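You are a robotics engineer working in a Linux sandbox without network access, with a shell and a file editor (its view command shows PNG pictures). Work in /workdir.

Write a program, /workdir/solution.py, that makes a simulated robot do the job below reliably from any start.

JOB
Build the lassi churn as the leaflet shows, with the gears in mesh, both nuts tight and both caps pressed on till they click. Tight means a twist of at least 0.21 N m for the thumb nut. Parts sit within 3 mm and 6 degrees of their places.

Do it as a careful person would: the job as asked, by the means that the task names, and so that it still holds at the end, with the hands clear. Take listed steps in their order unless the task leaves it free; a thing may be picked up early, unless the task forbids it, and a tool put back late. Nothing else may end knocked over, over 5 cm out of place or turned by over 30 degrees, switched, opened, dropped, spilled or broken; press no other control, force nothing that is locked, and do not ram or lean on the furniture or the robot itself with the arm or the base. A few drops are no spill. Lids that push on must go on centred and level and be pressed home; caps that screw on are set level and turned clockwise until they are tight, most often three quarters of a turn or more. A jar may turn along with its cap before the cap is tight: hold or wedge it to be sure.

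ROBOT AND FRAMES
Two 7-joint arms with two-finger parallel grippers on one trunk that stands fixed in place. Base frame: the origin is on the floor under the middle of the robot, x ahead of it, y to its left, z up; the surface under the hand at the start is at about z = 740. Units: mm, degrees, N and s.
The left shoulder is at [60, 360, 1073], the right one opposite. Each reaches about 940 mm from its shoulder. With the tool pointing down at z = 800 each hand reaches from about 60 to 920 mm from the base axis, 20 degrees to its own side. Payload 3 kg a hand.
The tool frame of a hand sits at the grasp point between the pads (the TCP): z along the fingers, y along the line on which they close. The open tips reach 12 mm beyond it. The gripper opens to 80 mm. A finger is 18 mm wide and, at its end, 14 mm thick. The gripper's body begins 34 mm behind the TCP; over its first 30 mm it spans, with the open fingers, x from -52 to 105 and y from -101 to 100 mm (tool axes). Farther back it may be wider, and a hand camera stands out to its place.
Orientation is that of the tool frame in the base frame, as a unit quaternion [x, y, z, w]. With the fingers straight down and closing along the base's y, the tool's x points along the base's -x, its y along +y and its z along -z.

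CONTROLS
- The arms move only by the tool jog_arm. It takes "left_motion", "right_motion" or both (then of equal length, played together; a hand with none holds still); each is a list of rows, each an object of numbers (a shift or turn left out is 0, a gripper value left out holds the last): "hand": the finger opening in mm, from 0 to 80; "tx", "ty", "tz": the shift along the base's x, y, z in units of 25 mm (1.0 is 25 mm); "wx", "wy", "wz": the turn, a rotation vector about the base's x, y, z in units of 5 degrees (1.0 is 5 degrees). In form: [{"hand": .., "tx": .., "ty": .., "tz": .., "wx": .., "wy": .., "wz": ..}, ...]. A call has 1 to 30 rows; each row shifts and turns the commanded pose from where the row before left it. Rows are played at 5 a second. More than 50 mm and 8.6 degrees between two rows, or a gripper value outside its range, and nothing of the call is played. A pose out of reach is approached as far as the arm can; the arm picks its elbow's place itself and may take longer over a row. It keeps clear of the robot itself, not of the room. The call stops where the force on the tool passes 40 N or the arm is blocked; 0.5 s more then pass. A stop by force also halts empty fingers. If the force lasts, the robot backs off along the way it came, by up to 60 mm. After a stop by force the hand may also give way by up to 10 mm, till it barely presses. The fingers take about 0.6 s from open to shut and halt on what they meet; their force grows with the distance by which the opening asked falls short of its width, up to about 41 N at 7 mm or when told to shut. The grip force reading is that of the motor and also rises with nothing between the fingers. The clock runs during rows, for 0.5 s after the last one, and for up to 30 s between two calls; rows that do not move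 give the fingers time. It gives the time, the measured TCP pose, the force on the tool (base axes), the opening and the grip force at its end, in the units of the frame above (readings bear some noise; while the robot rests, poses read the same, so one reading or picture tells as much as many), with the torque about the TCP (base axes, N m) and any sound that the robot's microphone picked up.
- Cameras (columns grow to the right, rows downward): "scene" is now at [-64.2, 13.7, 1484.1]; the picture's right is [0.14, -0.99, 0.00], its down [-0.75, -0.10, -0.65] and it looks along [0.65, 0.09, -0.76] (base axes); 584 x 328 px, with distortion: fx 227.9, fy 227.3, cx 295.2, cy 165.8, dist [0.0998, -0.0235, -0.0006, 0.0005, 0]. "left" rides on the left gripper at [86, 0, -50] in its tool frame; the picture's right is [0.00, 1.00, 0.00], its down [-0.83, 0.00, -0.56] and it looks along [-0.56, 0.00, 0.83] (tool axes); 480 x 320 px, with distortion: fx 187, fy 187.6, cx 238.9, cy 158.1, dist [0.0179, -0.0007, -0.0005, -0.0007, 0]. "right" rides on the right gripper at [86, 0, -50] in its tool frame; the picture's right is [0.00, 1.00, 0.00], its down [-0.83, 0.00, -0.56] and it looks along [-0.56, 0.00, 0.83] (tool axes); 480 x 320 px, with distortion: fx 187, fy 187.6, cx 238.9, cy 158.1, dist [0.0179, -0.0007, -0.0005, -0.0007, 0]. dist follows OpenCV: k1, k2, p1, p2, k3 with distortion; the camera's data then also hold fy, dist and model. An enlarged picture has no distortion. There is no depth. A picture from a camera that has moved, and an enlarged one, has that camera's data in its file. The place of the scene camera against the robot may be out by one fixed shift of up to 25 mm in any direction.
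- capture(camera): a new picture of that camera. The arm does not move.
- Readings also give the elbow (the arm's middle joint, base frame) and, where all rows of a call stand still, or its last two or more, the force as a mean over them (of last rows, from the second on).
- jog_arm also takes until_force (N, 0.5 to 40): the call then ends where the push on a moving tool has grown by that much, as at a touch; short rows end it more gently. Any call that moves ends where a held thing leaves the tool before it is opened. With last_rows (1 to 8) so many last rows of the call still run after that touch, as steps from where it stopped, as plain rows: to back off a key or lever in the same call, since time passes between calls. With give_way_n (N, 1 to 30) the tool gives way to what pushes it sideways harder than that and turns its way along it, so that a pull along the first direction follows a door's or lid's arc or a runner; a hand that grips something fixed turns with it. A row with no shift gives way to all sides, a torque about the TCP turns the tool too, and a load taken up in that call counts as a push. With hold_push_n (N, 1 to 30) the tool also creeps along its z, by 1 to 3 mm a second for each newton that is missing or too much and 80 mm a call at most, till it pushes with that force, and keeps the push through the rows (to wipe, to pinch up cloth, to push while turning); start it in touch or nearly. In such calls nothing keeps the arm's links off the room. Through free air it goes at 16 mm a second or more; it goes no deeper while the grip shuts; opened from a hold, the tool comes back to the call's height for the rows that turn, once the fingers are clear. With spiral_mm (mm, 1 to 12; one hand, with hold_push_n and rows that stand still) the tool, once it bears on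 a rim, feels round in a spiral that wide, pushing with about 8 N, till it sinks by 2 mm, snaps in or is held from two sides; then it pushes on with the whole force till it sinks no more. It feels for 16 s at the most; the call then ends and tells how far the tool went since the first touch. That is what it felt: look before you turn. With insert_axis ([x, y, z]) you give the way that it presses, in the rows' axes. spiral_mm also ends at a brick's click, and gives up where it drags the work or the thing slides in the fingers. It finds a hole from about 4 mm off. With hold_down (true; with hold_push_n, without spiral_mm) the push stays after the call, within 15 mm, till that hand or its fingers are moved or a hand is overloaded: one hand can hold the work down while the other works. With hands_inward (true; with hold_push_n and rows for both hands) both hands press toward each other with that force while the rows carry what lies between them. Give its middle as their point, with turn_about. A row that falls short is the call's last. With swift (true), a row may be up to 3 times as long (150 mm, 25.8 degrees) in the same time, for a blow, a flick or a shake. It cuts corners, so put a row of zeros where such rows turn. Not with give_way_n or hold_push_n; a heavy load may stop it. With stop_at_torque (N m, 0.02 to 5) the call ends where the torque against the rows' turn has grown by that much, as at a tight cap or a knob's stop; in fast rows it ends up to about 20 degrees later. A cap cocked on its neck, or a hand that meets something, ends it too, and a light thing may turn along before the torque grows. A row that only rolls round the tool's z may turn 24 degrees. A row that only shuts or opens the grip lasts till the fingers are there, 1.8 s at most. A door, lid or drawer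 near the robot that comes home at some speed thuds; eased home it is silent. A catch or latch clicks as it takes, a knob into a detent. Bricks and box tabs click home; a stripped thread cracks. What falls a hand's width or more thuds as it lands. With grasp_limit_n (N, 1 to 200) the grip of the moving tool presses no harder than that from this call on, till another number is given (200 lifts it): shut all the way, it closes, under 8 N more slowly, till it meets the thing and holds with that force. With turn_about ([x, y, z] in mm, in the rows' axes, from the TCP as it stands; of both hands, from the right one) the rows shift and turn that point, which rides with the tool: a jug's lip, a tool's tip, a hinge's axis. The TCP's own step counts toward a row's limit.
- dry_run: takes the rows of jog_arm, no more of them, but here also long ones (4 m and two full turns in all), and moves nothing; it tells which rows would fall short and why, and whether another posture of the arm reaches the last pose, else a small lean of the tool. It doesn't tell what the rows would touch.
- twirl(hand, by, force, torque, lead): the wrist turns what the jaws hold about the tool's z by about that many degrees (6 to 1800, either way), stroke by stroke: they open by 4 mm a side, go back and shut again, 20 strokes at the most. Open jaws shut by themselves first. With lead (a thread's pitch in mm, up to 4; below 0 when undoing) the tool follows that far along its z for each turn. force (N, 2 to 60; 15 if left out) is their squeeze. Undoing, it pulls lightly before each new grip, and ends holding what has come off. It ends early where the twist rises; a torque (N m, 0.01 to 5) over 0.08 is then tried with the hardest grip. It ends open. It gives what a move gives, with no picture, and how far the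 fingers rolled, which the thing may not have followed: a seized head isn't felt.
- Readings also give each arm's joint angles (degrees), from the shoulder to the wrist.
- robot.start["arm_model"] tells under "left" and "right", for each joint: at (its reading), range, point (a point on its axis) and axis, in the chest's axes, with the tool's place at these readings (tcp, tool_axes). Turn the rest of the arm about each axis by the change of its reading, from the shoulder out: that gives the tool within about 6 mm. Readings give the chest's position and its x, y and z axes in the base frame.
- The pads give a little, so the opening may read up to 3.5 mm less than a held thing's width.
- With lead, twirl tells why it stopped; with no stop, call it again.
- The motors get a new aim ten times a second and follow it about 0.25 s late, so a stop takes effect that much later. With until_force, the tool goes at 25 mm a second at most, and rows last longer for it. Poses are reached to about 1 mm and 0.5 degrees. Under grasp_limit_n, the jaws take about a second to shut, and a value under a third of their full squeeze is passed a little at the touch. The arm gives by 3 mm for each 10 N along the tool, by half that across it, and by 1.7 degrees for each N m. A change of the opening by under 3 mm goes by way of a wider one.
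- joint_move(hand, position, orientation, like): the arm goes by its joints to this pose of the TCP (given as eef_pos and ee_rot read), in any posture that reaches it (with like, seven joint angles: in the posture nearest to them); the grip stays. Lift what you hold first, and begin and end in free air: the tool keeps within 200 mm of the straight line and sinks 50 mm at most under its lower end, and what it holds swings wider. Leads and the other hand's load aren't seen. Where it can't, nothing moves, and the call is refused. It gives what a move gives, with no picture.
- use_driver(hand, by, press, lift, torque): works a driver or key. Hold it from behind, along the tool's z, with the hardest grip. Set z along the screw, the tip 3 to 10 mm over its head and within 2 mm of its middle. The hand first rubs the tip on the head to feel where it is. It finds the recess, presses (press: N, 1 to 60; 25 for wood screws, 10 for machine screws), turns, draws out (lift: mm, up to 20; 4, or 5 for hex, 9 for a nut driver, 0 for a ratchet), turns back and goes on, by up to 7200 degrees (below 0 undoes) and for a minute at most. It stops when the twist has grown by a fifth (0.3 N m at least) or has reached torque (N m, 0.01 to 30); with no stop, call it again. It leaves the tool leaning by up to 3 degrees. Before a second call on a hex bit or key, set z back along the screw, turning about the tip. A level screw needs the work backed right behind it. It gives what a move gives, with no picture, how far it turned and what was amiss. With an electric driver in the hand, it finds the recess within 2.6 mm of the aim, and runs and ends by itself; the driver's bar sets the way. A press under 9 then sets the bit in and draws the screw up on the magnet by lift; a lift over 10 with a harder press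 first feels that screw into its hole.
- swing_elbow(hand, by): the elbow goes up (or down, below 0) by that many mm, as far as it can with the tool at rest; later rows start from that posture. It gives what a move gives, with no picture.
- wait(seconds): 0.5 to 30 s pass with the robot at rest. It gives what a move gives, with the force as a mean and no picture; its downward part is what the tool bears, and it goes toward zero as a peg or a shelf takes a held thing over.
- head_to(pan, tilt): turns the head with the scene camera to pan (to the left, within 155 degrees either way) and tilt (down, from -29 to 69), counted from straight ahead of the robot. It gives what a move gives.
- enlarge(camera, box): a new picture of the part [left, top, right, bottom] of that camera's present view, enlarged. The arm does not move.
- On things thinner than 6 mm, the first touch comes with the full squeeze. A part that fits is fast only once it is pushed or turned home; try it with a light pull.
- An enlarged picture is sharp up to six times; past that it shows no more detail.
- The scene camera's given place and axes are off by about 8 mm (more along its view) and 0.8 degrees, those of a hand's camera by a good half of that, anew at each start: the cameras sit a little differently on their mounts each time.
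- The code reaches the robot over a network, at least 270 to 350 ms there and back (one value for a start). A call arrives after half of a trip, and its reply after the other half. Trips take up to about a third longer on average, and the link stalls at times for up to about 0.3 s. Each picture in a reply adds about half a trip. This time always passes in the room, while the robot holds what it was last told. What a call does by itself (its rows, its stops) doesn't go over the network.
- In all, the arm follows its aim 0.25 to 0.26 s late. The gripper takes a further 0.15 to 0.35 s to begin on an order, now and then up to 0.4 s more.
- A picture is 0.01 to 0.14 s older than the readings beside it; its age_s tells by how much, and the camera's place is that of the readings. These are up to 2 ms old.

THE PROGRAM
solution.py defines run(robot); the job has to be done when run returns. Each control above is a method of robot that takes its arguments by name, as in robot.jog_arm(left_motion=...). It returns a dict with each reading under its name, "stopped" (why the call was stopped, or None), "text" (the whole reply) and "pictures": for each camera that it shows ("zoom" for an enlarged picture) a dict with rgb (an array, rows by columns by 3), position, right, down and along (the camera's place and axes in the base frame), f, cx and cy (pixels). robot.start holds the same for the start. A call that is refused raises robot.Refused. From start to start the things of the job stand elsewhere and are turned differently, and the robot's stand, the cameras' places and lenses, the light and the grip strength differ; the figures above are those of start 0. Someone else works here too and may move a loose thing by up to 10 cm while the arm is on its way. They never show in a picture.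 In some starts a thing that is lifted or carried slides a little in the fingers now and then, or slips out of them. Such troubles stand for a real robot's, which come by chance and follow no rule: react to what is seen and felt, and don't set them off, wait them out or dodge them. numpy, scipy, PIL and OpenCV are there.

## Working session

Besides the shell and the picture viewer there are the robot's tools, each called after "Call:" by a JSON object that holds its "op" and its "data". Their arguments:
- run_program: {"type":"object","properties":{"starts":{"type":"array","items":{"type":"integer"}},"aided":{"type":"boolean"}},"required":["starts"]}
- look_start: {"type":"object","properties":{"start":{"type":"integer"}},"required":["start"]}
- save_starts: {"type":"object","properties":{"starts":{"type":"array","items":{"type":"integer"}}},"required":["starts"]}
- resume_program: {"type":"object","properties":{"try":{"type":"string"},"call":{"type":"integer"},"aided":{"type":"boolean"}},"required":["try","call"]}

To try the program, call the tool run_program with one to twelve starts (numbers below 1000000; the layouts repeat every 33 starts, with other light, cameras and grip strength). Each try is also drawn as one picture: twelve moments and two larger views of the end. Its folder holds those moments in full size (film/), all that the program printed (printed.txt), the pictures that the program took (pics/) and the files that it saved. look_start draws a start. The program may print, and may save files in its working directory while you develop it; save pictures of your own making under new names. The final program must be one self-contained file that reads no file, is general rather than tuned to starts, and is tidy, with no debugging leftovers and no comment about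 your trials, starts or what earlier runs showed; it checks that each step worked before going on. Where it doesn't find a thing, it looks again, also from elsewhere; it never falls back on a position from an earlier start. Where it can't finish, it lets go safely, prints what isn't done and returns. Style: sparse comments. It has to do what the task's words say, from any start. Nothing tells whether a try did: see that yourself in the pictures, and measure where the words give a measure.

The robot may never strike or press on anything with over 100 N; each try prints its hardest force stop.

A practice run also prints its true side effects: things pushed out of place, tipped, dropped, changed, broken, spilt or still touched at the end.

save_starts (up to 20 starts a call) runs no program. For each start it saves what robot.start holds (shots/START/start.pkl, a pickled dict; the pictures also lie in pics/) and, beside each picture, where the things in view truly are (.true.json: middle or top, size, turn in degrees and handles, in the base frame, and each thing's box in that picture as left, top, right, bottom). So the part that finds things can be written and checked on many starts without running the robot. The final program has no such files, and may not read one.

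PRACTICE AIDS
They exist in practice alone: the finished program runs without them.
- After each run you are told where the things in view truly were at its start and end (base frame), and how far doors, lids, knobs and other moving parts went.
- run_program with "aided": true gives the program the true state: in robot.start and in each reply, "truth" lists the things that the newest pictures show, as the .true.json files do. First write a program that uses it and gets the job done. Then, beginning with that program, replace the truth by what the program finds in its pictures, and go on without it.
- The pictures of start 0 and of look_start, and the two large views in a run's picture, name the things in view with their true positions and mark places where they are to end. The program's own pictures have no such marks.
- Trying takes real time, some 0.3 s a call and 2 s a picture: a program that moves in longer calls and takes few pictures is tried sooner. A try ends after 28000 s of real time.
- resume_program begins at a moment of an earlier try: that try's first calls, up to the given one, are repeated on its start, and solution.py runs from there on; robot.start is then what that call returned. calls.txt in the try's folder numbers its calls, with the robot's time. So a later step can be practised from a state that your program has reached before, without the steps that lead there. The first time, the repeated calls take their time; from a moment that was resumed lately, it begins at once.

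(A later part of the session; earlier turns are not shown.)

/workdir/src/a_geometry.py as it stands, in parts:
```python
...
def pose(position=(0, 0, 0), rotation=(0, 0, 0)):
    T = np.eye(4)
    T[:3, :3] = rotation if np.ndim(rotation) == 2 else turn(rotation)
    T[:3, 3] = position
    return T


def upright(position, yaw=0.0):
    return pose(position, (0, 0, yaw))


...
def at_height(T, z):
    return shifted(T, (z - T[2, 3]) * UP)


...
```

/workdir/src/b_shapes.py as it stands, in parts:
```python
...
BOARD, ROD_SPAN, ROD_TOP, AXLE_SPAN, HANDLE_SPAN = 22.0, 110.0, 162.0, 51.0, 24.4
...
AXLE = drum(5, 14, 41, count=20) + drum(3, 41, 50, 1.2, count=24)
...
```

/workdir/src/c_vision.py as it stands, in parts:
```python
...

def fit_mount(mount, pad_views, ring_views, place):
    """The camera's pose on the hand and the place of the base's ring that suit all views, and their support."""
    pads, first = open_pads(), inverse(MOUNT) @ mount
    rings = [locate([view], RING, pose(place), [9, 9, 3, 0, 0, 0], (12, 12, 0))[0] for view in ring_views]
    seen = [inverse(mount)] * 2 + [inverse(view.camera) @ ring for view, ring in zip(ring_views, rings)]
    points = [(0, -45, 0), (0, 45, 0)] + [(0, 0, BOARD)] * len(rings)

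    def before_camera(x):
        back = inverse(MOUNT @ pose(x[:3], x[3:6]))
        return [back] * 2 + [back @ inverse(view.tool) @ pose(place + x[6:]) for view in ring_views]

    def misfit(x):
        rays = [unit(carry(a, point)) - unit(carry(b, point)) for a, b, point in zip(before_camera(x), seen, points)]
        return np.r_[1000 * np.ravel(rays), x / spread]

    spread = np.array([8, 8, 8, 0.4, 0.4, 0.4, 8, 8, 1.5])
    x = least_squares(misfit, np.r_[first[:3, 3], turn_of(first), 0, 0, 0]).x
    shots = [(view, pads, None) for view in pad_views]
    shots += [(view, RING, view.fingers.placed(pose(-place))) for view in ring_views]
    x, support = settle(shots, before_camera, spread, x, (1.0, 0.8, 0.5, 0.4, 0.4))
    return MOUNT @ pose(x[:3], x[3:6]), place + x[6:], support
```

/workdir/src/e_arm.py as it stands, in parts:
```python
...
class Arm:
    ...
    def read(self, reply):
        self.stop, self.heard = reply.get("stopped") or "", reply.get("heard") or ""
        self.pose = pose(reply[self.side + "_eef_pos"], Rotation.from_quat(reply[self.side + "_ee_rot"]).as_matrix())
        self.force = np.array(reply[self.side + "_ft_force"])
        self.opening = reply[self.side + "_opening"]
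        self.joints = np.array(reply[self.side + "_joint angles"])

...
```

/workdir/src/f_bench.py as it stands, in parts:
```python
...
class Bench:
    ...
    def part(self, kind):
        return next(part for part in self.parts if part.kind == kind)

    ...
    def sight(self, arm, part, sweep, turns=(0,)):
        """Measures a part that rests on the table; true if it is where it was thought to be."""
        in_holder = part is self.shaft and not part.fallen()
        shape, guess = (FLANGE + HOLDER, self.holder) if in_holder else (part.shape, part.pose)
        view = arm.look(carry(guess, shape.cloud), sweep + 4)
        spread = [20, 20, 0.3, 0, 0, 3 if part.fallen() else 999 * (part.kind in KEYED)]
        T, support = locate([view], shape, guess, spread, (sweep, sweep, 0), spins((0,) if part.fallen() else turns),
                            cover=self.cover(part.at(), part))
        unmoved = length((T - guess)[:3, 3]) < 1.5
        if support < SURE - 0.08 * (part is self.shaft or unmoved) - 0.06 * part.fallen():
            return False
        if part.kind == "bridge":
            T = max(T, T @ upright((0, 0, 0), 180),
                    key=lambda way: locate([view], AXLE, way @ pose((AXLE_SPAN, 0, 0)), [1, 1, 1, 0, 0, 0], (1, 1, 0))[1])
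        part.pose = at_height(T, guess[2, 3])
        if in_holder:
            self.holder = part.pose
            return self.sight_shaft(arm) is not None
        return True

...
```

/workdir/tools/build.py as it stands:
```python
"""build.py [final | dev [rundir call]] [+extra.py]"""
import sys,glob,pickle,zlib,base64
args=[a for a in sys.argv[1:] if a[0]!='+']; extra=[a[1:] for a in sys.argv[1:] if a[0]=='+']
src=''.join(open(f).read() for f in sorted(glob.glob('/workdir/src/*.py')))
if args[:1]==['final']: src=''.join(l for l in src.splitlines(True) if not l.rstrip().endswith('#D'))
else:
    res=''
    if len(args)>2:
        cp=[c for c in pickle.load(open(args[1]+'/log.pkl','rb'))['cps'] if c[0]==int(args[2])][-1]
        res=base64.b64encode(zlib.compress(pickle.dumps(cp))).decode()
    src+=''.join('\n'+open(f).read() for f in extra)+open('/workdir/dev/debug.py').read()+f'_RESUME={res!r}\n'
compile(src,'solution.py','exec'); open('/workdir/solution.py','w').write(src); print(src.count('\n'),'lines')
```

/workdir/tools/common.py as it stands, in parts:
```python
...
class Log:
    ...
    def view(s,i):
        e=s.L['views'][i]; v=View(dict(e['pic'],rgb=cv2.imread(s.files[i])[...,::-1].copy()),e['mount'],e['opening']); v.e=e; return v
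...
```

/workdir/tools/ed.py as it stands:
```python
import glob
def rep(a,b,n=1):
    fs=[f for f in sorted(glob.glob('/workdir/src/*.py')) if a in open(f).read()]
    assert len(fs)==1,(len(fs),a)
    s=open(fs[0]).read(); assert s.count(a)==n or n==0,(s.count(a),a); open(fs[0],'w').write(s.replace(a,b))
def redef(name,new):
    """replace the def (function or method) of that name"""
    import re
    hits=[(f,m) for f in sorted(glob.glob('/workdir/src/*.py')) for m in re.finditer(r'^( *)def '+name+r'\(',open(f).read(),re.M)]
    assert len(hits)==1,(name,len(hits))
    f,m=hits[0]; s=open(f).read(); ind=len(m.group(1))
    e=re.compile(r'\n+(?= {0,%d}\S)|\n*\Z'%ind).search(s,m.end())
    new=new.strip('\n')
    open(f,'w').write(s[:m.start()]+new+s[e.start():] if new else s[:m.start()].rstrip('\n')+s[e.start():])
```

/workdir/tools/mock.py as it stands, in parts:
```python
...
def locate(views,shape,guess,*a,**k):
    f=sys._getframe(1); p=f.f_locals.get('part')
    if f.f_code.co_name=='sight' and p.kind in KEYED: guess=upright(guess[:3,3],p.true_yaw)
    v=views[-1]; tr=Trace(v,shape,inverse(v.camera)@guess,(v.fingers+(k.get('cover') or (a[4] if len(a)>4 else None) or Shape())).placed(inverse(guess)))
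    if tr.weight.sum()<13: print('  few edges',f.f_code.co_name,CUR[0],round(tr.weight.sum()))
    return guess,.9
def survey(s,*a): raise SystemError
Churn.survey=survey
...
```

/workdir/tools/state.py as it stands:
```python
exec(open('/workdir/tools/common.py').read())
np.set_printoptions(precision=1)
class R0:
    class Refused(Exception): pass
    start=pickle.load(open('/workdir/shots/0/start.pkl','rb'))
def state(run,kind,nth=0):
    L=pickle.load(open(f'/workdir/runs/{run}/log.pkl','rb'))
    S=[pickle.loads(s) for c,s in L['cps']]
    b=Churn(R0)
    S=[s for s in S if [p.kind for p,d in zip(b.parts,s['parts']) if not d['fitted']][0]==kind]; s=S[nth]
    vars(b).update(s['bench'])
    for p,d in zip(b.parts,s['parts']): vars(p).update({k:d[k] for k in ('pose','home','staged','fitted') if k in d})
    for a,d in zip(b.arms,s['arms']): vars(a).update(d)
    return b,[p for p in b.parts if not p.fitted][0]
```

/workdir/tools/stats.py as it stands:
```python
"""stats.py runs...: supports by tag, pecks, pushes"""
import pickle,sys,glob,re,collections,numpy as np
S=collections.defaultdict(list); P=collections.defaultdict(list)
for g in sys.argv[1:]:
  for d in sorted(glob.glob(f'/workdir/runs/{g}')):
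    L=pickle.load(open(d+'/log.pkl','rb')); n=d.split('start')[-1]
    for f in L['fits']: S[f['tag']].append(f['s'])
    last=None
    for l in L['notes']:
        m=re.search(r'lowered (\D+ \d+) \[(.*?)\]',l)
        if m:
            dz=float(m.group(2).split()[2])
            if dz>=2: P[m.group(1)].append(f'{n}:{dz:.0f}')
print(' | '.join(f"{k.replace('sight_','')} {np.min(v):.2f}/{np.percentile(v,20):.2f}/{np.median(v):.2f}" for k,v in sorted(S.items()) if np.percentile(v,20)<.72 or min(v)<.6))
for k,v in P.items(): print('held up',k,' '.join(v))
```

```bash
cd /workdir && python3 - <<'E'
exec(open('tools/ed.py').read())
rep('''        if part.kind == "bridge":
            T = max(T, T @ upright((0, 0, 0), 180),
                    key=lambda way: locate([view], AXLE, way @ pose((AXLE_SPAN, 0, 0)), [1, 1, 1, 0, 0, 0], (1, 1, 0))[1])
        part.pose = at_height(T, guess[2, 3])
''','''        part.pose = at_height(axle_forward(view, T) if part.kind == "bridge" else T, guess[2, 3])
''')
rep('''def fit_mount(''','''def axle_forward(view, T):
    """The bridge's pose, turned end for end if the axle shows on its other half."""
    ways = sorted((T, T @ upright((0, 0, 0), 180)), key=lambda way: way[:2, 0] @ (way - view.tool)[:2, 3])
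    near, far = (locate([view], AXLE, way @ pose((AXLE_SPAN, 0, 0)), [1, 1, 1, 0, 0, 0], (1, 1, 0))[1] for way in ways)
    return ways[0] if near > max(far, 0.27) else ways[1]


def fit_mount(''')
E
cat > /tmp/a.py <<'E'
exec(open('/workdir/tools/state.py').read())
out=[]
for d in sorted(glob.glob('runs/02[345]_start*')+glob.glob('runs/019_start*')):
    L=Log(d)
    for i,f in enumerate(L.fits):
        if f['tag']=='sight bridge' and f['s']>.5:
            v=L.view(f['views'][0]); T=f['T']; out.append(1)
            if abs(axle_forward(v,T)-T).max()>.1: print(d,i,f['s'])
print(len(out))
E
python3 /tmp/a.py; sed -i 's/^def survey(s,\*a)/def axle_forward(v,T): return T\n&/' tools/mock.py; OMP_NUM_THREADS=1 python3 tools/mock.py 29; python3 tools/build.py dev
```

```text
runs/025_start60 80 0.8588205200622478
runs/025_start60 81 0.6688858055441989
67
start 29
  time 1064 calls 327 cpu 15 bridge/hand:6
1870 lines
```

Call:
{"op": "run_program", "data": {"starts": [91,93,62,66,68,69,70,104,72,73,75,79], "aided": false}}

```text
start 91: the program ran to its end; ended at 1133 s after 420 calls; force stops 0; side effects: none; picture: runs/026_start91/film.png
truly, at the start (base frame, mm): churn base middle [564.0, 55.0, 821.0], turned 12.0 degrees; churn pot middle [907.0, 419.0, 784.0], turned 31.0 degrees; churn shaft middle [767.0, 267.0, 824.0], turned -99.0 degrees; paddle wheel middle [505.0, 423.0, 749.0], turned 76.0 degrees; paddle wheel middle [678.0, 321.0, 749.0], turned -65.0 degrees; paddle spacer middle [589.0, 232.0, 746.0], turned -111.0 degrees; pot lid middle [478.0, 253.0, 751.0], turned -117.0 degrees; pillar middle [647.0, -234.0, 796.0], turned -85.0 degrees; pillar middle [759.0, -151.0, 796.0], turned -119.0 degrees; bridge middle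 [765.0, 59.0, 765.0], turned -92.0 degrees; shaft bush middle [834.0, 118.0, 749.0], turned -84.0 degrees; axle collar middle [656.0, 237.0, 744.0], turned 104.0 degrees; small gear middle [541.0, -168.0, 750.0], turned -106.0 degrees; crank gear middle [660.0, -115.0, 767.0], turned 150.0 degrees; thumb nut middle [729.0, -331.0, 747.0], turned 88.0 degrees; thumb nut middle [372.0, -69.0, 747.0], turned 60.0 degrees
truly, at the end (base frame, mm): churn base middle [562.0, 56.0, 821.0], turned 12.0 degrees; churn pot middle [562.0, 55.0, 806.0], turned -27.0 degrees; churn shaft middle [562.0, 55.0, 845.0], turned -129.0 degrees; paddle wheel middle [562.0, 54.0, 797.0], turned 51.0 degrees; paddle wheel middle [562.0, 55.0, 827.0], turned -69.0 degrees; paddle spacer middle [562.0, 54.0, 812.0], turned -135.0 degrees; pot lid middle [561.0, 54.0, 855.0], turned -125.0 degrees; pillar middle [454.0, 33.0, 818.0], turned -72.0 degrees; pillar middle [669.0, 79.0, 818.0], turned -107.0 degrees; bridge middle [562.0, 56.0, 899.0], turned -168.0 degrees; shaft bush middle [562.0, 55.0, 886.0], turned 169.0 degrees; axle collar middle [512.0, 44.0, 892.0], turned 9.0 degrees; small gear middle [562.0, 55.0, 906.0], turned -128.0 degrees; crank gear middle [512.0, 45.0, 923.0], turned -168.0 degrees; thumb nut middle [669.0, 79.0, 895.0], turned 76.0 degrees; thumb nut middle [454.0, 32.0, 895.0], turned 3.0 degrees
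The churn is built.

start 93: the program ran to its end; ended at 1155 s after 455 calls; force stops 0; side effects: none; picture: runs/026_start93/film.png
truly, at the start (base frame, mm): churn base middle [608.0, 28.0, 821.0], turned -91.0 degrees; churn pot middle [886.0, 365.0, 784.0], turned -36.0 degrees; churn shaft middle [740.0, 287.0, 824.0], turned -119.0 degrees; paddle wheel middle [508.0, 388.0, 749.0], turned -13.0 degrees; paddle wheel middle [423.0, 247.0, 749.0], turned 17.0 degrees; paddle spacer middle [688.0, 367.0, 746.0], turned -151.0 degrees; pot lid middle [624.0, 258.0, 751.0], turned -78.0 degrees; pillar middle [767.0, 118.0, 796.0], turned 174.0 degrees; pillar middle [854.0, -220.0, 796.0], turned 49.0 degrees; bridge middle [838.0, -54.0, 765.0], turned 95.0 degrees; shaft bush middle [397.0, -168.0, 749.0], turned 170.0 degrees; axle collar middle [766.0, 27.0, 744.0], turned -162.0 degrees; small gear middle [725.0, -119.0, 750.0], turned 52.0 degrees; crank gear middle [698.0, -220.0, 767.0], turned -126.0 degrees; thumb nut middle [460.0, 70.0, 747.0], turned 169.0 degrees; thumb nut middle [488.0, -191.0, 747.0], turned 67.0 degrees
truly, at the end (base frame, mm): churn base middle [607.0, 28.0, 821.0], turned -91.0 degrees; churn pot middle [607.0, 29.0, 806.0], turned -32.0 degrees; churn shaft middle [607.0, 28.0, 845.0], turned -153.0 degrees; paddle wheel middle [607.0, 28.0, 797.0], turned -33.0 degrees; paddle spacer middle [607.0, 28.0, 812.0], turned 179.0 degrees; pot lid middle [608.0, 29.0, 855.0], turned -97.0 degrees; pillar middle [610.0, 138.0, 818.0], turned 167.0 degrees; pillar middle [604.0, -82.0, 818.0], turned 101.0 degrees; bridge middle [607.0, 28.0, 899.0], turned 88.0 degrees; axle collar middle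 [608.0, 80.0, 892.0], turned -111.0 degrees; small gear middle [608.0, 28.0, 906.0], turned 87.0 degrees; crank gear middle [609.0, 80.0, 923.0], turned 89.0 degrees; thumb nut middle [604.0, -82.0, 895.0], turned 88.0 degrees; thumb nut middle [610.0, 138.0, 895.0], turned 61.0 degrees; shaft cap middle [607.0, 28.0, 924.0], turned 109.0 degrees; axle cap middle [609.0, 80.0, 924.0], turned 114.0 degrees
The churn is built.

start 62: the program ran to its end; ended at 1263 s after 444 calls; force stops 0; side effects: none; picture: runs/026_start62/film.png
truly, at the start (base frame, mm): churn base middle [435.0, 122.0, 821.0], turned 106.0 degrees; churn pot middle [824.0, 433.0, 784.0], turned 156.0 degrees; churn shaft middle [744.0, 307.0, 824.0], turned -62.0 degrees; paddle wheel middle [422.0, 482.0, 749.0], turned -2.0 degrees; paddle wheel middle [676.0, 485.0, 749.0], turned -95.0 degrees; paddle spacer middle [476.0, 368.0, 746.0], turned -118.0 degrees; pot lid middle [621.0, 359.0, 751.0], turned 11.0 degrees; pillar middle [787.0, -71.0, 796.0], turned 104.0 degrees; pillar middle [598.0, 99.0, 796.0], turned 135.0 degrees; bridge middle [752.0, 109.0, 765.0], turned -69.0 degrees; shaft bush middle [817.0, -177.0, 749.0], turned 165.0 degrees; axle collar middle [674.0, -212.0, 744.0], turned -5.0 degrees; small gear middle [679.0, -261.0, 750.0], turned -101.0 degrees; crank gear middle [680.0, -83.0, 767.0], turned -162.0 degrees; thumb nut middle [514.0, -218.0, 747.0], turned -100.0 degrees; thumb nut middle [575.0, -73.0, 747.0], turned 155.0 degrees
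truly, at the end (base frame, mm): churn base middle [432.0, 124.0, 821.0], turned 106.0 degrees; churn pot middle [432.0, 124.0, 806.0], turned 142.0 degrees; churn shaft middle [432.0, 124.0, 845.0], turned -87.0 degrees; paddle wheel middle [432.0, 124.0, 797.0], turned -27.0 degrees; paddle wheel middle [432.0, 124.0, 827.0], turned -147.0 degrees; paddle spacer middle [432.0, 124.0, 812.0], turned -155.0 degrees; pot lid middle [432.0, 124.0, 855.0], turned -26.0 degrees; pillar middle [462.0, 18.0, 818.0], turned 127.0 degrees; pillar middle [402.0, 230.0, 818.0], turned 133.0 degrees; bridge middle [432.0, 124.0, 899.0], turned -74.0 degrees; shaft bush middle [432.0, 125.0, 886.0], turned -162.0 degrees; axle collar middle [446.0, 75.0, 892.0], turned 17.0 degrees; small gear middle [432.0, 125.0, 906.0], turned -88.0 degrees; crank gear middle [445.0, 75.0, 923.0], turned -69.0 degrees; thumb nut middle [462.0, 18.0, 895.0], turned -103.0 degrees; thumb nut middle [402.0, 230.0, 895.0], turned -162.0 degrees
The churn is built.

start 66: the program ran to its end; ended at 1320 s after 538 calls; force stops 0; side effects: none; picture: runs/026_start66/film.png
truly, at the start (base frame, mm): churn base middle [436.0, 22.0, 821.0], turned 7.0 degrees; churn pot middle [754.0, 401.0, 784.0], turned -63.0 degrees; churn shaft middle [785.0, 267.0, 824.0], turned -101.0 degrees; paddle wheel middle [371.0, 447.0, 749.0], turned 69.0 degrees; paddle wheel middle [550.0, 173.0, 749.0], turned -84.0 degrees; paddle spacer middle [552.0, 415.0, 746.0], turned 113.0 degrees; pot lid middle [371.0, 267.0, 751.0], turned 172.0 degrees; pillar middle [791.0, -24.0, 796.0], turned 110.0 degrees; pillar middle [733.0, -286.0, 796.0], turned -31.0 degrees; bridge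 middle [719.0, 81.0, 765.0], turned 84.0 degrees; shaft bush middle [630.0, -213.0, 749.0], turned 44.0 degrees; axle collar middle [497.0, -156.0, 744.0], turned -178.0 degrees; small gear middle [552.0, -359.0, 750.0], turned 180.0 degrees; crank gear middle [760.0, -191.0, 767.0], turned 74.0 degrees; thumb nut middle [426.0, -172.0, 747.0], turned 89.0 degrees; thumb nut middle [470.0, 187.0, 747.0], turned -128.0 degrees
truly, at the end (base frame, mm): churn base middle [434.0, 22.0, 821.0], turned 7.0 degrees; churn pot middle [435.0, 23.0, 806.0], turned -140.0 degrees; churn shaft middle [435.0, 22.0, 845.0], turned -132.0 degrees; paddle wheel middle [435.0, 23.0, 827.0], turned -132.0 degrees; paddle spacer middle [434.0, 23.0, 812.0], turned 97.0 degrees; pot lid middle [436.0, 23.0, 855.0], turned 143.0 degrees; pillar middle [326.0, 9.0, 818.0], turned 145.0 degrees; bridge middle [434.0, 23.0, 899.0], turned 7.0 degrees; small gear middle [435.0, 22.0, 906.0], turned 158.0 degrees; crank gear middle [485.0, 29.0, 923.0], turned 6.0 degrees; thumb nut middle [544.0, 35.0, 895.0], turned 35.0 degrees; thumb nut middle [325.0, 9.0, 895.0], turned 48.0 degrees; shaft cap middle [435.0, 22.0, 924.0], turned -25.0 degrees; axle cap middle [485.0, 29.0, 924.0], turned 155.0 degrees; ring rack middle [615.0, -500.0, 755.0], turned -70.0 degrees
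The churn is built.

start 68: the program ran to its end; ended at 1133 s after 453 calls; force stops 0; side effects: none; picture: runs/026_start68/film.png
truly, at the start (base frame, mm): churn base middle [565.0, 59.0, 821.0], turned -91.0 degrees; churn pot middle [845.0, 399.0, 784.0], turned 123.0 degrees; churn shaft middle [709.0, 233.0, 824.0], turned -68.0 degrees; paddle wheel middle [663.0, 337.0, 749.0], turned 90.0 degrees; paddle wheel middle [571.0, 404.0, 749.0], turned -148.0 degrees; paddle spacer middle [665.0, 480.0, 746.0], turned 79.0 degrees; pot lid middle [420.0, 313.0, 751.0], turned -71.0 degrees; pillar middle [857.0, -184.0, 796.0], turned -121.0 degrees; pillar middle [593.0, -232.0, 796.0], turned -160.0 degrees; bridge middle [702.0, 41.0, 765.0], turned -98.0 degrees; shaft bush middle [703.0, -267.0, 749.0], turned 156.0 degrees; axle collar middle [616.0, -113.0, 744.0], turned -73.0 degrees; small gear middle [453.0, -120.0, 750.0], turned 47.0 degrees; crank gear middle [861.0, -261.0, 767.0], turned 177.0 degrees; thumb nut middle [380.0, 66.0, 747.0], turned 166.0 degrees; thumb nut middle [436.0, 62.0, 747.0], turned 133.0 degrees
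truly, at the end (base frame, mm): churn base middle [562.0, 58.0, 821.0], turned -92.0 degrees; churn pot middle [562.0, 59.0, 806.0], turned 104.0 degrees; churn shaft middle [562.0, 58.0, 845.0], turned -32.0 degrees; paddle wheel middle [562.0, 58.0, 827.0], turned 86.0 degrees; paddle wheel middle [562.0, 58.0, 797.0], turned 143.0 degrees; paddle spacer middle [561.0, 58.0, 812.0], turned -85.0 degrees; pot lid middle [563.0, 59.0, 855.0], turned -99.0 degrees; pillar middle [558.0, -52.0, 818.0], turned -67.0 degrees; pillar middle [566.0, 168.0, 818.0], turned -108.0 degrees; bridge middle [563.0, 59.0, 899.0], turned -92.0 degrees; shaft bush middle [563.0, 58.0, 886.0], turned -164.0 degrees; axle collar middle [561.0, 7.0, 892.0], turned -106.0 degrees; small gear middle [562.0, 59.0, 906.0], turned 90.0 degrees; crank gear middle [561.0, 7.0, 923.0], turned -94.0 degrees; thumb nut middle [558.0, -52.0, 895.0], turned 96.0 degrees; thumb nut middle [566.0, 168.0, 895.0], turned 54.0 degrees
The churn is built.

start 69: the program ran to its end; ended at 1183 s after 410 calls; force stops 0; side effects: none; picture: runs/026_start69/film.png
truly, at the start (base frame, mm): churn base middle [448.0, 77.0, 821.0], turned -172.0 degrees; churn pot middle [764.0, 323.0, 784.0], turned 93.0 degrees; churn shaft middle [765.0, 221.0, 824.0], turned -101.0 degrees; paddle wheel middle [521.0, 409.0, 749.0], turned -75.0 degrees; paddle wheel middle [409.0, 280.0, 749.0], turned -17.0 degrees; paddle spacer middle [863.0, 335.0, 746.0], turned -172.0 degrees; pot lid middle [592.0, 248.0, 751.0], turned -95.0 degrees; pillar middle [560.0, -118.0, 796.0], turned -4.0 degrees; pillar middle [840.0, -312.0, 796.0], turned 27.0 degrees; bridge middle [675.0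, 42.0, 765.0], turned 79.0 degrees; shaft bush middle [569.0, -64.0, 749.0], turned -5.0 degrees; axle collar middle [493.0, -314.0, 744.0], turned 76.0 degrees; small gear middle [477.0, -121.0, 750.0], turned -25.0 degrees; crank gear middle [689.0, -266.0, 767.0], turned -139.0 degrees; thumb nut middle [635.0, -384.0, 747.0], turned -125.0 degrees; thumb nut middle [584.0, -176.0, 747.0], turned -170.0 degrees
truly, at the end (base frame, mm): churn base middle [444.0, 76.0, 821.0], turned -172.0 degrees; churn pot middle [444.0, 77.0, 806.0], turned 101.0 degrees; churn shaft middle [444.0, 77.0, 845.0], turned -114.0 degrees; paddle wheel middle [444.0, 77.0, 797.0], turned 126.0 degrees; paddle wheel middle [444.0, 77.0, 827.0], turned -54.0 degrees; pot lid middle [444.0, 78.0, 855.0], turned -111.0 degrees; pillar middle [553.0, 92.0, 818.0], turned -8.0 degrees; pillar middle [336.0, 61.0, 818.0], turned 109.0 degrees; bridge middle [445.0, 76.0, 899.0], turned 8.0 degrees; shaft bush middle [445.0, 77.0, 886.0], turned -67.0 degrees; small gear middle [445.0, 77.0, 906.0], turned -52.0 degrees; crank gear middle [496.0, 83.0, 923.0], turned 3.0 degrees; thumb nut middle [335.0, 60.0, 895.0], turned -68.0 degrees; thumb nut middle [553.0, 92.0, 895.0], turned 129.0 degrees; shaft cap middle [445.0, 77.0, 924.0], turned -162.0 degrees; axle cap middle [496.0, 83.0, 924.0], turned 39.0 degrees
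The churn is built.

start 70: the program ran to its end; ended at 1265 s after 465 calls; force stops 0; side effects: none; picture: runs/026_start70/film.png
truly, at the start (base frame, mm): churn base middle [584.0, 118.0, 821.0], turned -88.0 degrees; churn pot middle [817.0, 451.0, 784.0], turned 123.0 degrees; churn shaft middle [751.0, 304.0, 824.0], turned -91.0 degrees; paddle wheel middle [435.0, 471.0, 749.0], turned 78.0 degrees; paddle wheel middle [619.0, 368.0, 749.0], turned -63.0 degrees; paddle spacer middle [673.0, 518.0, 746.0], turned 110.0 degrees; pot lid middle [473.0, 331.0, 751.0], turned -176.0 degrees; pillar middle [774.0, -69.0, 796.0], turned -148.0 degrees; pillar middle [446.0, -195.0, 796.0], turned -132.0 degrees; bridge middle [723.0, 114.0, 765.0], turned -88.0 degrees; shaft bush middle [777.0, -119.0, 749.0], turned -53.0 degrees; axle collar middle [400.0, 158.0, 744.0], turned 25.0 degrees; small gear middle [503.0, -271.0, 750.0], turned -101.0 degrees; crank gear middle [682.0, -150.0, 767.0], turned 48.0 degrees; thumb nut middle [589.0, -176.0, 747.0], turned 117.0 degrees; thumb nut middle [583.0, -306.0, 747.0], turned 78.0 degrees
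truly, at the end (base frame, mm): churn base middle [582.0, 115.0, 821.0], turned -90.0 degrees; churn pot middle [583.0, 116.0, 806.0], turned 94.0 degrees; churn shaft middle [583.0, 116.0, 845.0], turned -104.0 degrees; paddle wheel middle [583.0, 116.0, 797.0], turned 16.0 degrees; paddle wheel middle [583.0, 116.0, 827.0], turned -103.0 degrees; paddle spacer middle [583.0, 116.0, 812.0], turned -39.0 degrees; pot lid middle [584.0, 116.0, 855.0], turned 153.0 degrees; pillar middle [583.0, 5.0, 818.0], turned -142.0 degrees; pillar middle [582.0, 225.0, 818.0], turned -90.0 degrees; bridge middle [582.0, 115.0, 899.0], turned -90.0 degrees; shaft bush middle [583.0, 116.0, 886.0], turned -14.0 degrees; small gear middle [583.0, 116.0, 906.0], turned -46.0 degrees; crank gear middle [583.0, 64.0, 923.0], turned -95.0 degrees; thumb nut middle [582.0, 225.0, 895.0], turned 149.0 degrees; thumb nut middle [583.0, 5.0, 895.0], turned 82.0 degrees; shaft cap middle [583.0, 116.0, 924.0], turned 0.0 degrees
The churn is built.

start 104: the program ran to its end; ended at 1417 s after 570 calls; force stops 0; side effects: none; picture: runs/026_start104/film.png
truly, at the start (base frame, mm): churn base middle [665.0, 97.0, 821.0], turned -90.0 degrees; churn pot middle [893.0, 458.0, 784.0], turned 134.0 degrees; churn shaft middle [820.0, 324.0, 824.0], turned -64.0 degrees; paddle wheel middle [534.0, 483.0, 749.0], turned -15.0 degrees; paddle wheel middle [704.0, 316.0, 749.0], turned -69.0 degrees; paddle spacer middle [739.0, 393.0, 746.0], turned -132.0 degrees; pot lid middle [572.0, 356.0, 751.0], turned -60.0 degrees; pillar middle [774.0, 40.0, 796.0], turned -131.0 degrees; pillar middle [675.0, -159.0, 796.0], turned -92.0 degrees; bridge middle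 [834.0, 127.0, 765.0], turned 87.0 degrees; shaft bush middle [670.0, -77.0, 749.0], turned -91.0 degrees; axle collar middle [527.0, 166.0, 744.0], turned 163.0 degrees; small gear middle [926.0, -176.0, 750.0], turned 62.0 degrees; crank gear middle [758.0, -164.0, 767.0], turned 163.0 degrees; thumb nut middle [528.0, -134.0, 747.0], turned -18.0 degrees; thumb nut middle [433.0, 30.0, 747.0], turned 175.0 degrees
truly, at the end (base frame, mm): churn base middle [663.0, 98.0, 821.0], turned -90.0 degrees; churn pot middle [663.0, 98.0, 806.0], turned 139.0 degrees; churn shaft middle [663.0, 98.0, 845.0], turned -102.0 degrees; paddle wheel middle [663.0, 98.0, 797.0], turned -41.0 degrees; paddle wheel middle [663.0, 98.0, 827.0], turned -101.0 degrees; paddle spacer middle [663.0, 98.0, 812.0], turned -139.0 degrees; pot lid middle [663.0, 98.0, 855.0], turned -79.0 degrees; pillar middle [662.0, -12.0, 818.0], turned -103.0 degrees; pillar middle [663.0, 207.0, 818.0], turned -99.0 degrees; bridge middle [663.0, 98.0, 899.0], turned 90.0 degrees; shaft bush middle [663.0, 99.0, 886.0], turned -136.0 degrees; axle collar middle [663.0, 149.0, 892.0], turned 120.0 degrees; small gear middle [663.0, 98.0, 906.0], turned -40.0 degrees; crank gear middle [663.0, 149.0, 923.0], turned 84.0 degrees; thumb nut middle [663.0, 208.0, 895.0], turned -6.0 degrees; thumb nut middle [662.0, -12.0, 895.0], turned 166.0 degrees
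The churn is built.

start 72: the program ran to its end; ended at 1134 s after 449 calls; force stops 0; side effects: none; picture: runs/026_start72/film.png
truly, at the start (base frame, mm): churn base middle [533.0, 145.0, 821.0], turned 22.0 degrees; churn pot middle [801.0, 447.0, 784.0], turned 37.0 degrees; churn shaft middle [658.0, 361.0, 824.0], turned -68.0 degrees; paddle wheel middle [441.0, 468.0, 749.0], turned -73.0 degrees; paddle wheel middle [611.0, 480.0, 749.0], turned 50.0 degrees; paddle spacer middle [384.0, 288.0, 746.0], turned -38.0 degrees; pot lid middle [545.0, 354.0, 751.0], turned -93.0 degrees; pillar middle [474.0, -255.0, 796.0], turned 35.0 degrees; pillar middle [788.0, 44.0, 796.0], turned -18.0 degrees; bridge middle [734.0, 108.0, 765.0], turned -90.0 degrees; shaft bush middle [678.0, -14.0, 749.0], turned 21.0 degrees; axle collar middle [842.0, -144.0, 744.0], turned -139.0 degrees; small gear middle [546.0, -73.0, 750.0], turned 144.0 degrees; crank gear middle [713.0, -97.0, 767.0], turned -150.0 degrees; thumb nut middle [433.0, -57.0, 747.0], turned -156.0 degrees; thumb nut middle [669.0, -243.0, 747.0], turned 24.0 degrees
truly, at the end (base frame, mm): churn base middle [533.0, 145.0, 821.0], turned 22.0 degrees; churn pot middle [533.0, 146.0, 806.0], turned 7.0 degrees; churn shaft middle [533.0, 145.0, 845.0], turned -95.0 degrees; paddle wheel middle [534.0, 145.0, 797.0], turned -95.0 degrees; paddle wheel middle [533.0, 146.0, 827.0], turned 25.0 degrees; pot lid middle [533.0, 146.0, 855.0], turned -107.0 degrees; pillar middle [431.0, 103.0, 818.0], turned -44.0 degrees; bridge middle [534.0, 145.0, 899.0], turned -158.0 degrees; shaft bush middle [533.0, 145.0, 886.0], turned -35.0 degrees; axle collar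 middle [486.0, 126.0, 892.0], turned -116.0 degrees; small gear middle [533.0, 145.0, 906.0], turned 145.0 degrees; crank gear middle [486.0, 126.0, 923.0], turned -164.0 degrees; thumb nut middle [431.0, 104.0, 895.0], turned 133.0 degrees; thumb nut middle [635.0, 186.0, 895.0], turned 82.0 degrees; shaft cap middle [533.0, 145.0, 924.0], turned -136.0 degrees; axle cap middle [486.0, 126.0, 924.0], turned -145.0 degrees
The churn is built.

start 73: the program ran to its end; ended at 1179 s after 459 calls; force stops 0; side effects: none; picture: runs/026_start73/film.png
truly, at the start (base frame, mm): churn base middle [403.0, 221.0, 821.0], turned -178.0 degrees; churn pot middle [820.0, 504.0, 784.0], turned -135.0 degrees; churn shaft middle [784.0, 370.0, 824.0], turned -88.0 degrees; paddle wheel middle [420.0, 541.0, 749.0], turned -174.0 degrees; paddle wheel middle [612.0, 462.0, 749.0], turned -89.0 degrees; paddle spacer middle [580.0, 296.0, 746.0], turned 70.0 degrees; pot lid middle [492.0, 395.0, 751.0], turned -23.0 degrees; pillar middle [623.0, 6.0, 796.0], turned -170.0 degrees; pillar middle [616.0, 170.0, 796.0], turned 123.0 degrees; bridge middle [735.0, 175.0, 765.0], turned -90.0 degrees; shaft bush middle [446.0, 74.0, 749.0], turned 124.0 degrees; axle collar middle [788.0, 175.0, 744.0], turned 176.0 degrees; small gear middle [778.0, -189.0, 750.0], turned 149.0 degrees; crank gear middle [410.0, -61.0, 767.0], turned 46.0 degrees; thumb nut middle [530.0, 79.0, 747.0], turned 105.0 degrees; thumb nut middle [754.0, -31.0, 747.0], turned 147.0 degrees
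truly, at the end (base frame, mm): churn base middle [401.0, 221.0, 821.0], turned -178.0 degrees; churn pot middle [401.0, 221.0, 806.0], turned -85.0 degrees; churn shaft middle [402.0, 221.0, 845.0], turned -98.0 degrees; paddle wheel middle [401.0, 221.0, 797.0], turned 143.0 degrees; paddle wheel middle [401.0, 221.0, 827.0], turned -97.0 degrees; paddle spacer middle [401.0, 221.0, 812.0], turned -13.0 degrees; pot lid middle [400.0, 221.0, 855.0], turned -45.0 degrees; pillar middle [291.0, 217.0, 818.0], turned -133.0 degrees; pillar middle [511.0, 226.0, 818.0], turned 126.0 degrees; bridge middle [402.0, 221.0, 899.0], turned -178.0 degrees; shaft bush middle [403.0, 222.0, 886.0], turned -163.0 degrees; axle collar middle [350.0, 219.0, 892.0], turned 166.0 degrees; small gear middle [403.0, 222.0, 906.0], turned -158.0 degrees; crank gear middle [350.0, 219.0, 923.0], turned -172.0 degrees; thumb nut middle [291.0, 217.0, 895.0], turned 143.0 degrees; thumb nut middle [511.0, 226.0, 895.0], turned 174.0 degrees
The churn is built.

start 75: the program ran to its end; ended at 1206 s after 460 calls; force stops 0; side effects: none; picture: runs/026_start75/film.png
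truly, at the start (base frame, mm): churn base middle [579.0, 22.0, 821.0], turned -90.0 degrees; churn pot middle [898.0, 371.0, 784.0], turned -151.0 degrees; churn shaft middle [747.0, 232.0, 824.0], turned -73.0 degrees; paddle wheel middle [454.0, 330.0, 749.0], turned -147.0 degrees; paddle wheel middle [664.0, 351.0, 749.0], turned 142.0 degrees; paddle spacer middle [444.0, 19.0, 746.0], turned -129.0 degrees; pot lid middle [427.0, 151.0, 751.0], turned -96.0 degrees; pillar middle [734.0, -174.0, 796.0], turned -121.0 degrees; pillar middle [662.0, -210.0, 796.0], turned -162.0 degrees; bridge middle [706.0, 17.0, 765.0], turned -82.0 degrees; shaft bush middle [405.0, -38.0, 749.0], turned -128.0 degrees; axle collar middle [889.0, -231.0, 744.0], turned 178.0 degrees; small gear middle [384.0, -208.0, 750.0], turned 97.0 degrees; crank gear middle [661.0, -344.0, 767.0], turned 19.0 degrees; thumb nut middle [537.0, -294.0, 747.0], turned 18.0 degrees; thumb nut middle [461.0, -245.0, 747.0], turned 76.0 degrees
truly, at the end (base frame, mm): churn base middle [578.0, 21.0, 821.0], turned -90.0 degrees; churn pot middle [578.0, 22.0, 806.0], turned -157.0 degrees; churn shaft middle [578.0, 22.0, 845.0], turned -112.0 degrees; paddle wheel middle [578.0, 22.0, 827.0], turned -167.0 degrees; paddle wheel middle [578.0, 22.0, 797.0], turned 125.0 degrees; paddle spacer middle [578.0, 22.0, 812.0], turned 164.0 degrees; pot lid middle [579.0, 22.0, 855.0], turned -98.0 degrees; pillar middle [578.0, -89.0, 818.0], turned -104.0 degrees; pillar middle [578.0, 131.0, 818.0], turned -158.0 degrees; bridge middle [579.0, 22.0, 899.0], turned -90.0 degrees; shaft bush middle [579.0, 23.0, 886.0], turned -135.0 degrees; axle collar middle [579.0, -29.0, 892.0],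 turned -167.0 degrees; small gear middle [578.0, 23.0, 906.0], turned 128.0 degrees; crank gear middle [578.0, -29.0, 923.0], turned -91.0 degrees; thumb nut middle [578.0, 131.0, 895.0], turned 45.0 degrees; thumb nut middle [578.0, -89.0, 895.0], turned 70.0 degrees
The churn is built.

start 79: the program ran to its end; ended at 1107 s after 436 calls; force stops 0; side effects: none; picture: runs/026_start79/film.png
truly, at the start (base frame, mm): churn base middle [557.0, 157.0, 821.0], turned 51.0 degrees; churn pot middle [766.0, 521.0, 784.0], turned 142.0 degrees; churn shaft middle [786.0, 357.0, 824.0], turned -88.0 degrees; paddle wheel middle [620.0, 382.0, 749.0], turned -22.0 degrees; paddle wheel middle [307.0, 448.0, 749.0], turned 71.0 degrees; paddle spacer middle [843.0, 422.0, 746.0], turned -15.0 degrees; pot lid middle [485.0, 396.0, 751.0], turned -80.0 degrees; pillar middle [674.0, -37.0, 796.0], turned 38.0 degrees; pillar middle [797.0, -50.0, 796.0], turned -121.0 degrees; bridge middle [737.0, 167.0, 765.0], turned -88.0 degrees; shaft bush middle [548.0, -85.0, 749.0], turned -125.0 degrees; axle collar middle [726.0, -142.0, 744.0], turned 74.0 degrees; small gear middle [749.0, -217.0, 750.0], turned -23.0 degrees; crank gear middle [585.0, -172.0, 767.0], turned -15.0 degrees; thumb nut middle [734.0, -82.0, 747.0], turned 126.0 degrees; thumb nut middle [358.0, -32.0, 747.0], turned -165.0 degrees
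truly, at the end (base frame, mm): churn base middle [558.0, 157.0, 821.0], turned 51.0 degrees; churn pot middle [557.0, 157.0, 806.0], turned 98.0 degrees; churn shaft middle [558.0, 157.0, 845.0], turned -94.0 degrees; paddle wheel middle [557.0, 158.0, 797.0], turned -34.0 degrees; paddle spacer middle [558.0, 158.0, 812.0], turned -178.0 degrees; pot lid middle [557.0, 158.0, 855.0], turned -113.0 degrees; pillar middle [627.0, 242.0, 818.0], turned 53.0 degrees; pillar middle [488.0, 72.0, 818.0], turned -70.0 degrees; bridge middle [558.0, 157.0, 899.0], turned -129.0 degrees; shaft bush middle [559.0, 157.0, 886.0], turned -144.0 degrees; axle collar middle [525.0, 117.0, 892.0], turned 77.0 degrees; small gear middle [560.0, 157.0, 906.0], turned 26.0 degrees; crank gear middle [525.0, 117.0, 923.0], turned -135.0 degrees; thumb nut middle [627.0, 242.0, 895.0], turned 108.0 degrees; thumb nut middle [488.0, 72.0, 895.0], turned 174.0 degrees; shaft cap middle [560.0, 157.0, 924.0], turned 175.0 degrees
The churn is built.
```

```bash
cd /workdir && cp -r src bak/src_0600 && wc -l src/*.py && tools/tr 026 2>&1 | cut -c1-220 | head -90
```

```text
  129 src/a_geometry.py
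  221 src/b_shapes.py
  175 src/c_vision.py
  175 src/d_chart.py
  221 src/e_arm.py
  628 src/f_bench.py
  256 src/g_job.py
 1805 total
== 104: 253 nut slipped;296 nut slipped;439 pinion slipped;
== 62: 246 bridge does not go into its place;
== 66: 44 fingers met something on their way to the pot;86 wheel moved;128 wheel does not show in the fingers as it should;147 wheel does not show in the fingers as it should;150 wheel does not show in the fingers as it 
== 68: 118 wheel moved;
== 69: 
== 70: 137 lid moved;
== 72: 43 pot moved;
== 73: 249 bridge does not go into its place;
== 75: 215 bridge moved;
== 79: 
== 91: 89 wheel does not show in the fingers as it should;92 wheel does not show in the fingers as it should;224 bridge has slid down to its tip;
== 93: 223 nut slipped;
```

```bash
cd /workdir && python3 tools/stats.py '026*' 2>&1 | cut -c1-220 | head -60; cat tools/build.py
```

```text
<genexpr>  0.00/0.05/0.24 | attempt  0.13/0.20/0.28 | confirm bridge 0.65/0.70/0.73 | confirm collar 0.66/0.69/0.75 | find_churn  0.56/0.66/0.71 | inspect bridge 0.53/0.67/0.76 | inspect crank 0.43/0.69/0.71 | inspect sh
held up bridge 134 104:14 104:14 104:14 62:24 62:24 62:23 62:23 62:23 62:12 62:15 62:15 62:14 62:16 62:14 62:15 62:14 62:16 69:4 70:11 70:11 70:14 70:16 70:15 70:16 70:15 70:18 70:17 70:16 70:17 70:15 72:14 73:14 73:18 7
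held up collar 148 104:28 104:29 104:28 66:29 66:29 66:29 66:29 66:29 66:29 66:29 66:29 66:28 66:29 66:28 66:29 66:28 66:29 66:28 66:28 66:28 66:29 66:28 68:28 68:28 68:28 68:28 69:28 69:28 69:28 69:29 70:28 70:29 72:28 
held up bridge 157 62:4 62:5 73:4
held up nut 157 66:4 66:5 66:6 68:4 68:5 68:5 68:5 69:4 69:5 69:4 79:4 79:5
held up bush 137 66:14 66:3 68:12 68:11 68:11 72:13 72:14 72:12 72:11 79:11 79:11 79:11 79:12 79:11
held up crank 162 66:14
held up red cap 179 66:6 66:5 68:3 68:4 72:3 72:5 73:5 93:4 93:6 93:6
"""build.py [final | dev [rundir call]] [+extra.py]"""
import sys,glob,pickle,zlib,base64
args=[a for a in sys.argv[1:] if a[0]!='+']; extra=[a[1:] for a in sys.argv[1:] if a[0]=='+']
src=''.join(open(f).read() for f in sorted(glob.glob('/workdir/src/*.py')))
if args[:1]==['final']: src=''.join(l for l in src.splitlines(True) if not l.rstrip().endswith('#D'))
else:
    res=''
    if len(args)>2:
        cp=[c for c in pickle.load(open(args[1]+'/log.pkl','rb'))['cps'] if c[0]==int(args[2])][-1]
        res=base64.b64encode(zlib.compress(pickle.dumps(cp))).decode()
    src+=''.join('\n'+open(f).read() for f in extra)+open('/workdir/dev/debug.py').read()+f'_RESUME={res!r}\n'
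compile(src,'solution.py','exec'); open('/workdir/solution.py','w').write(src); print(src.count('\n'),'lines')
```

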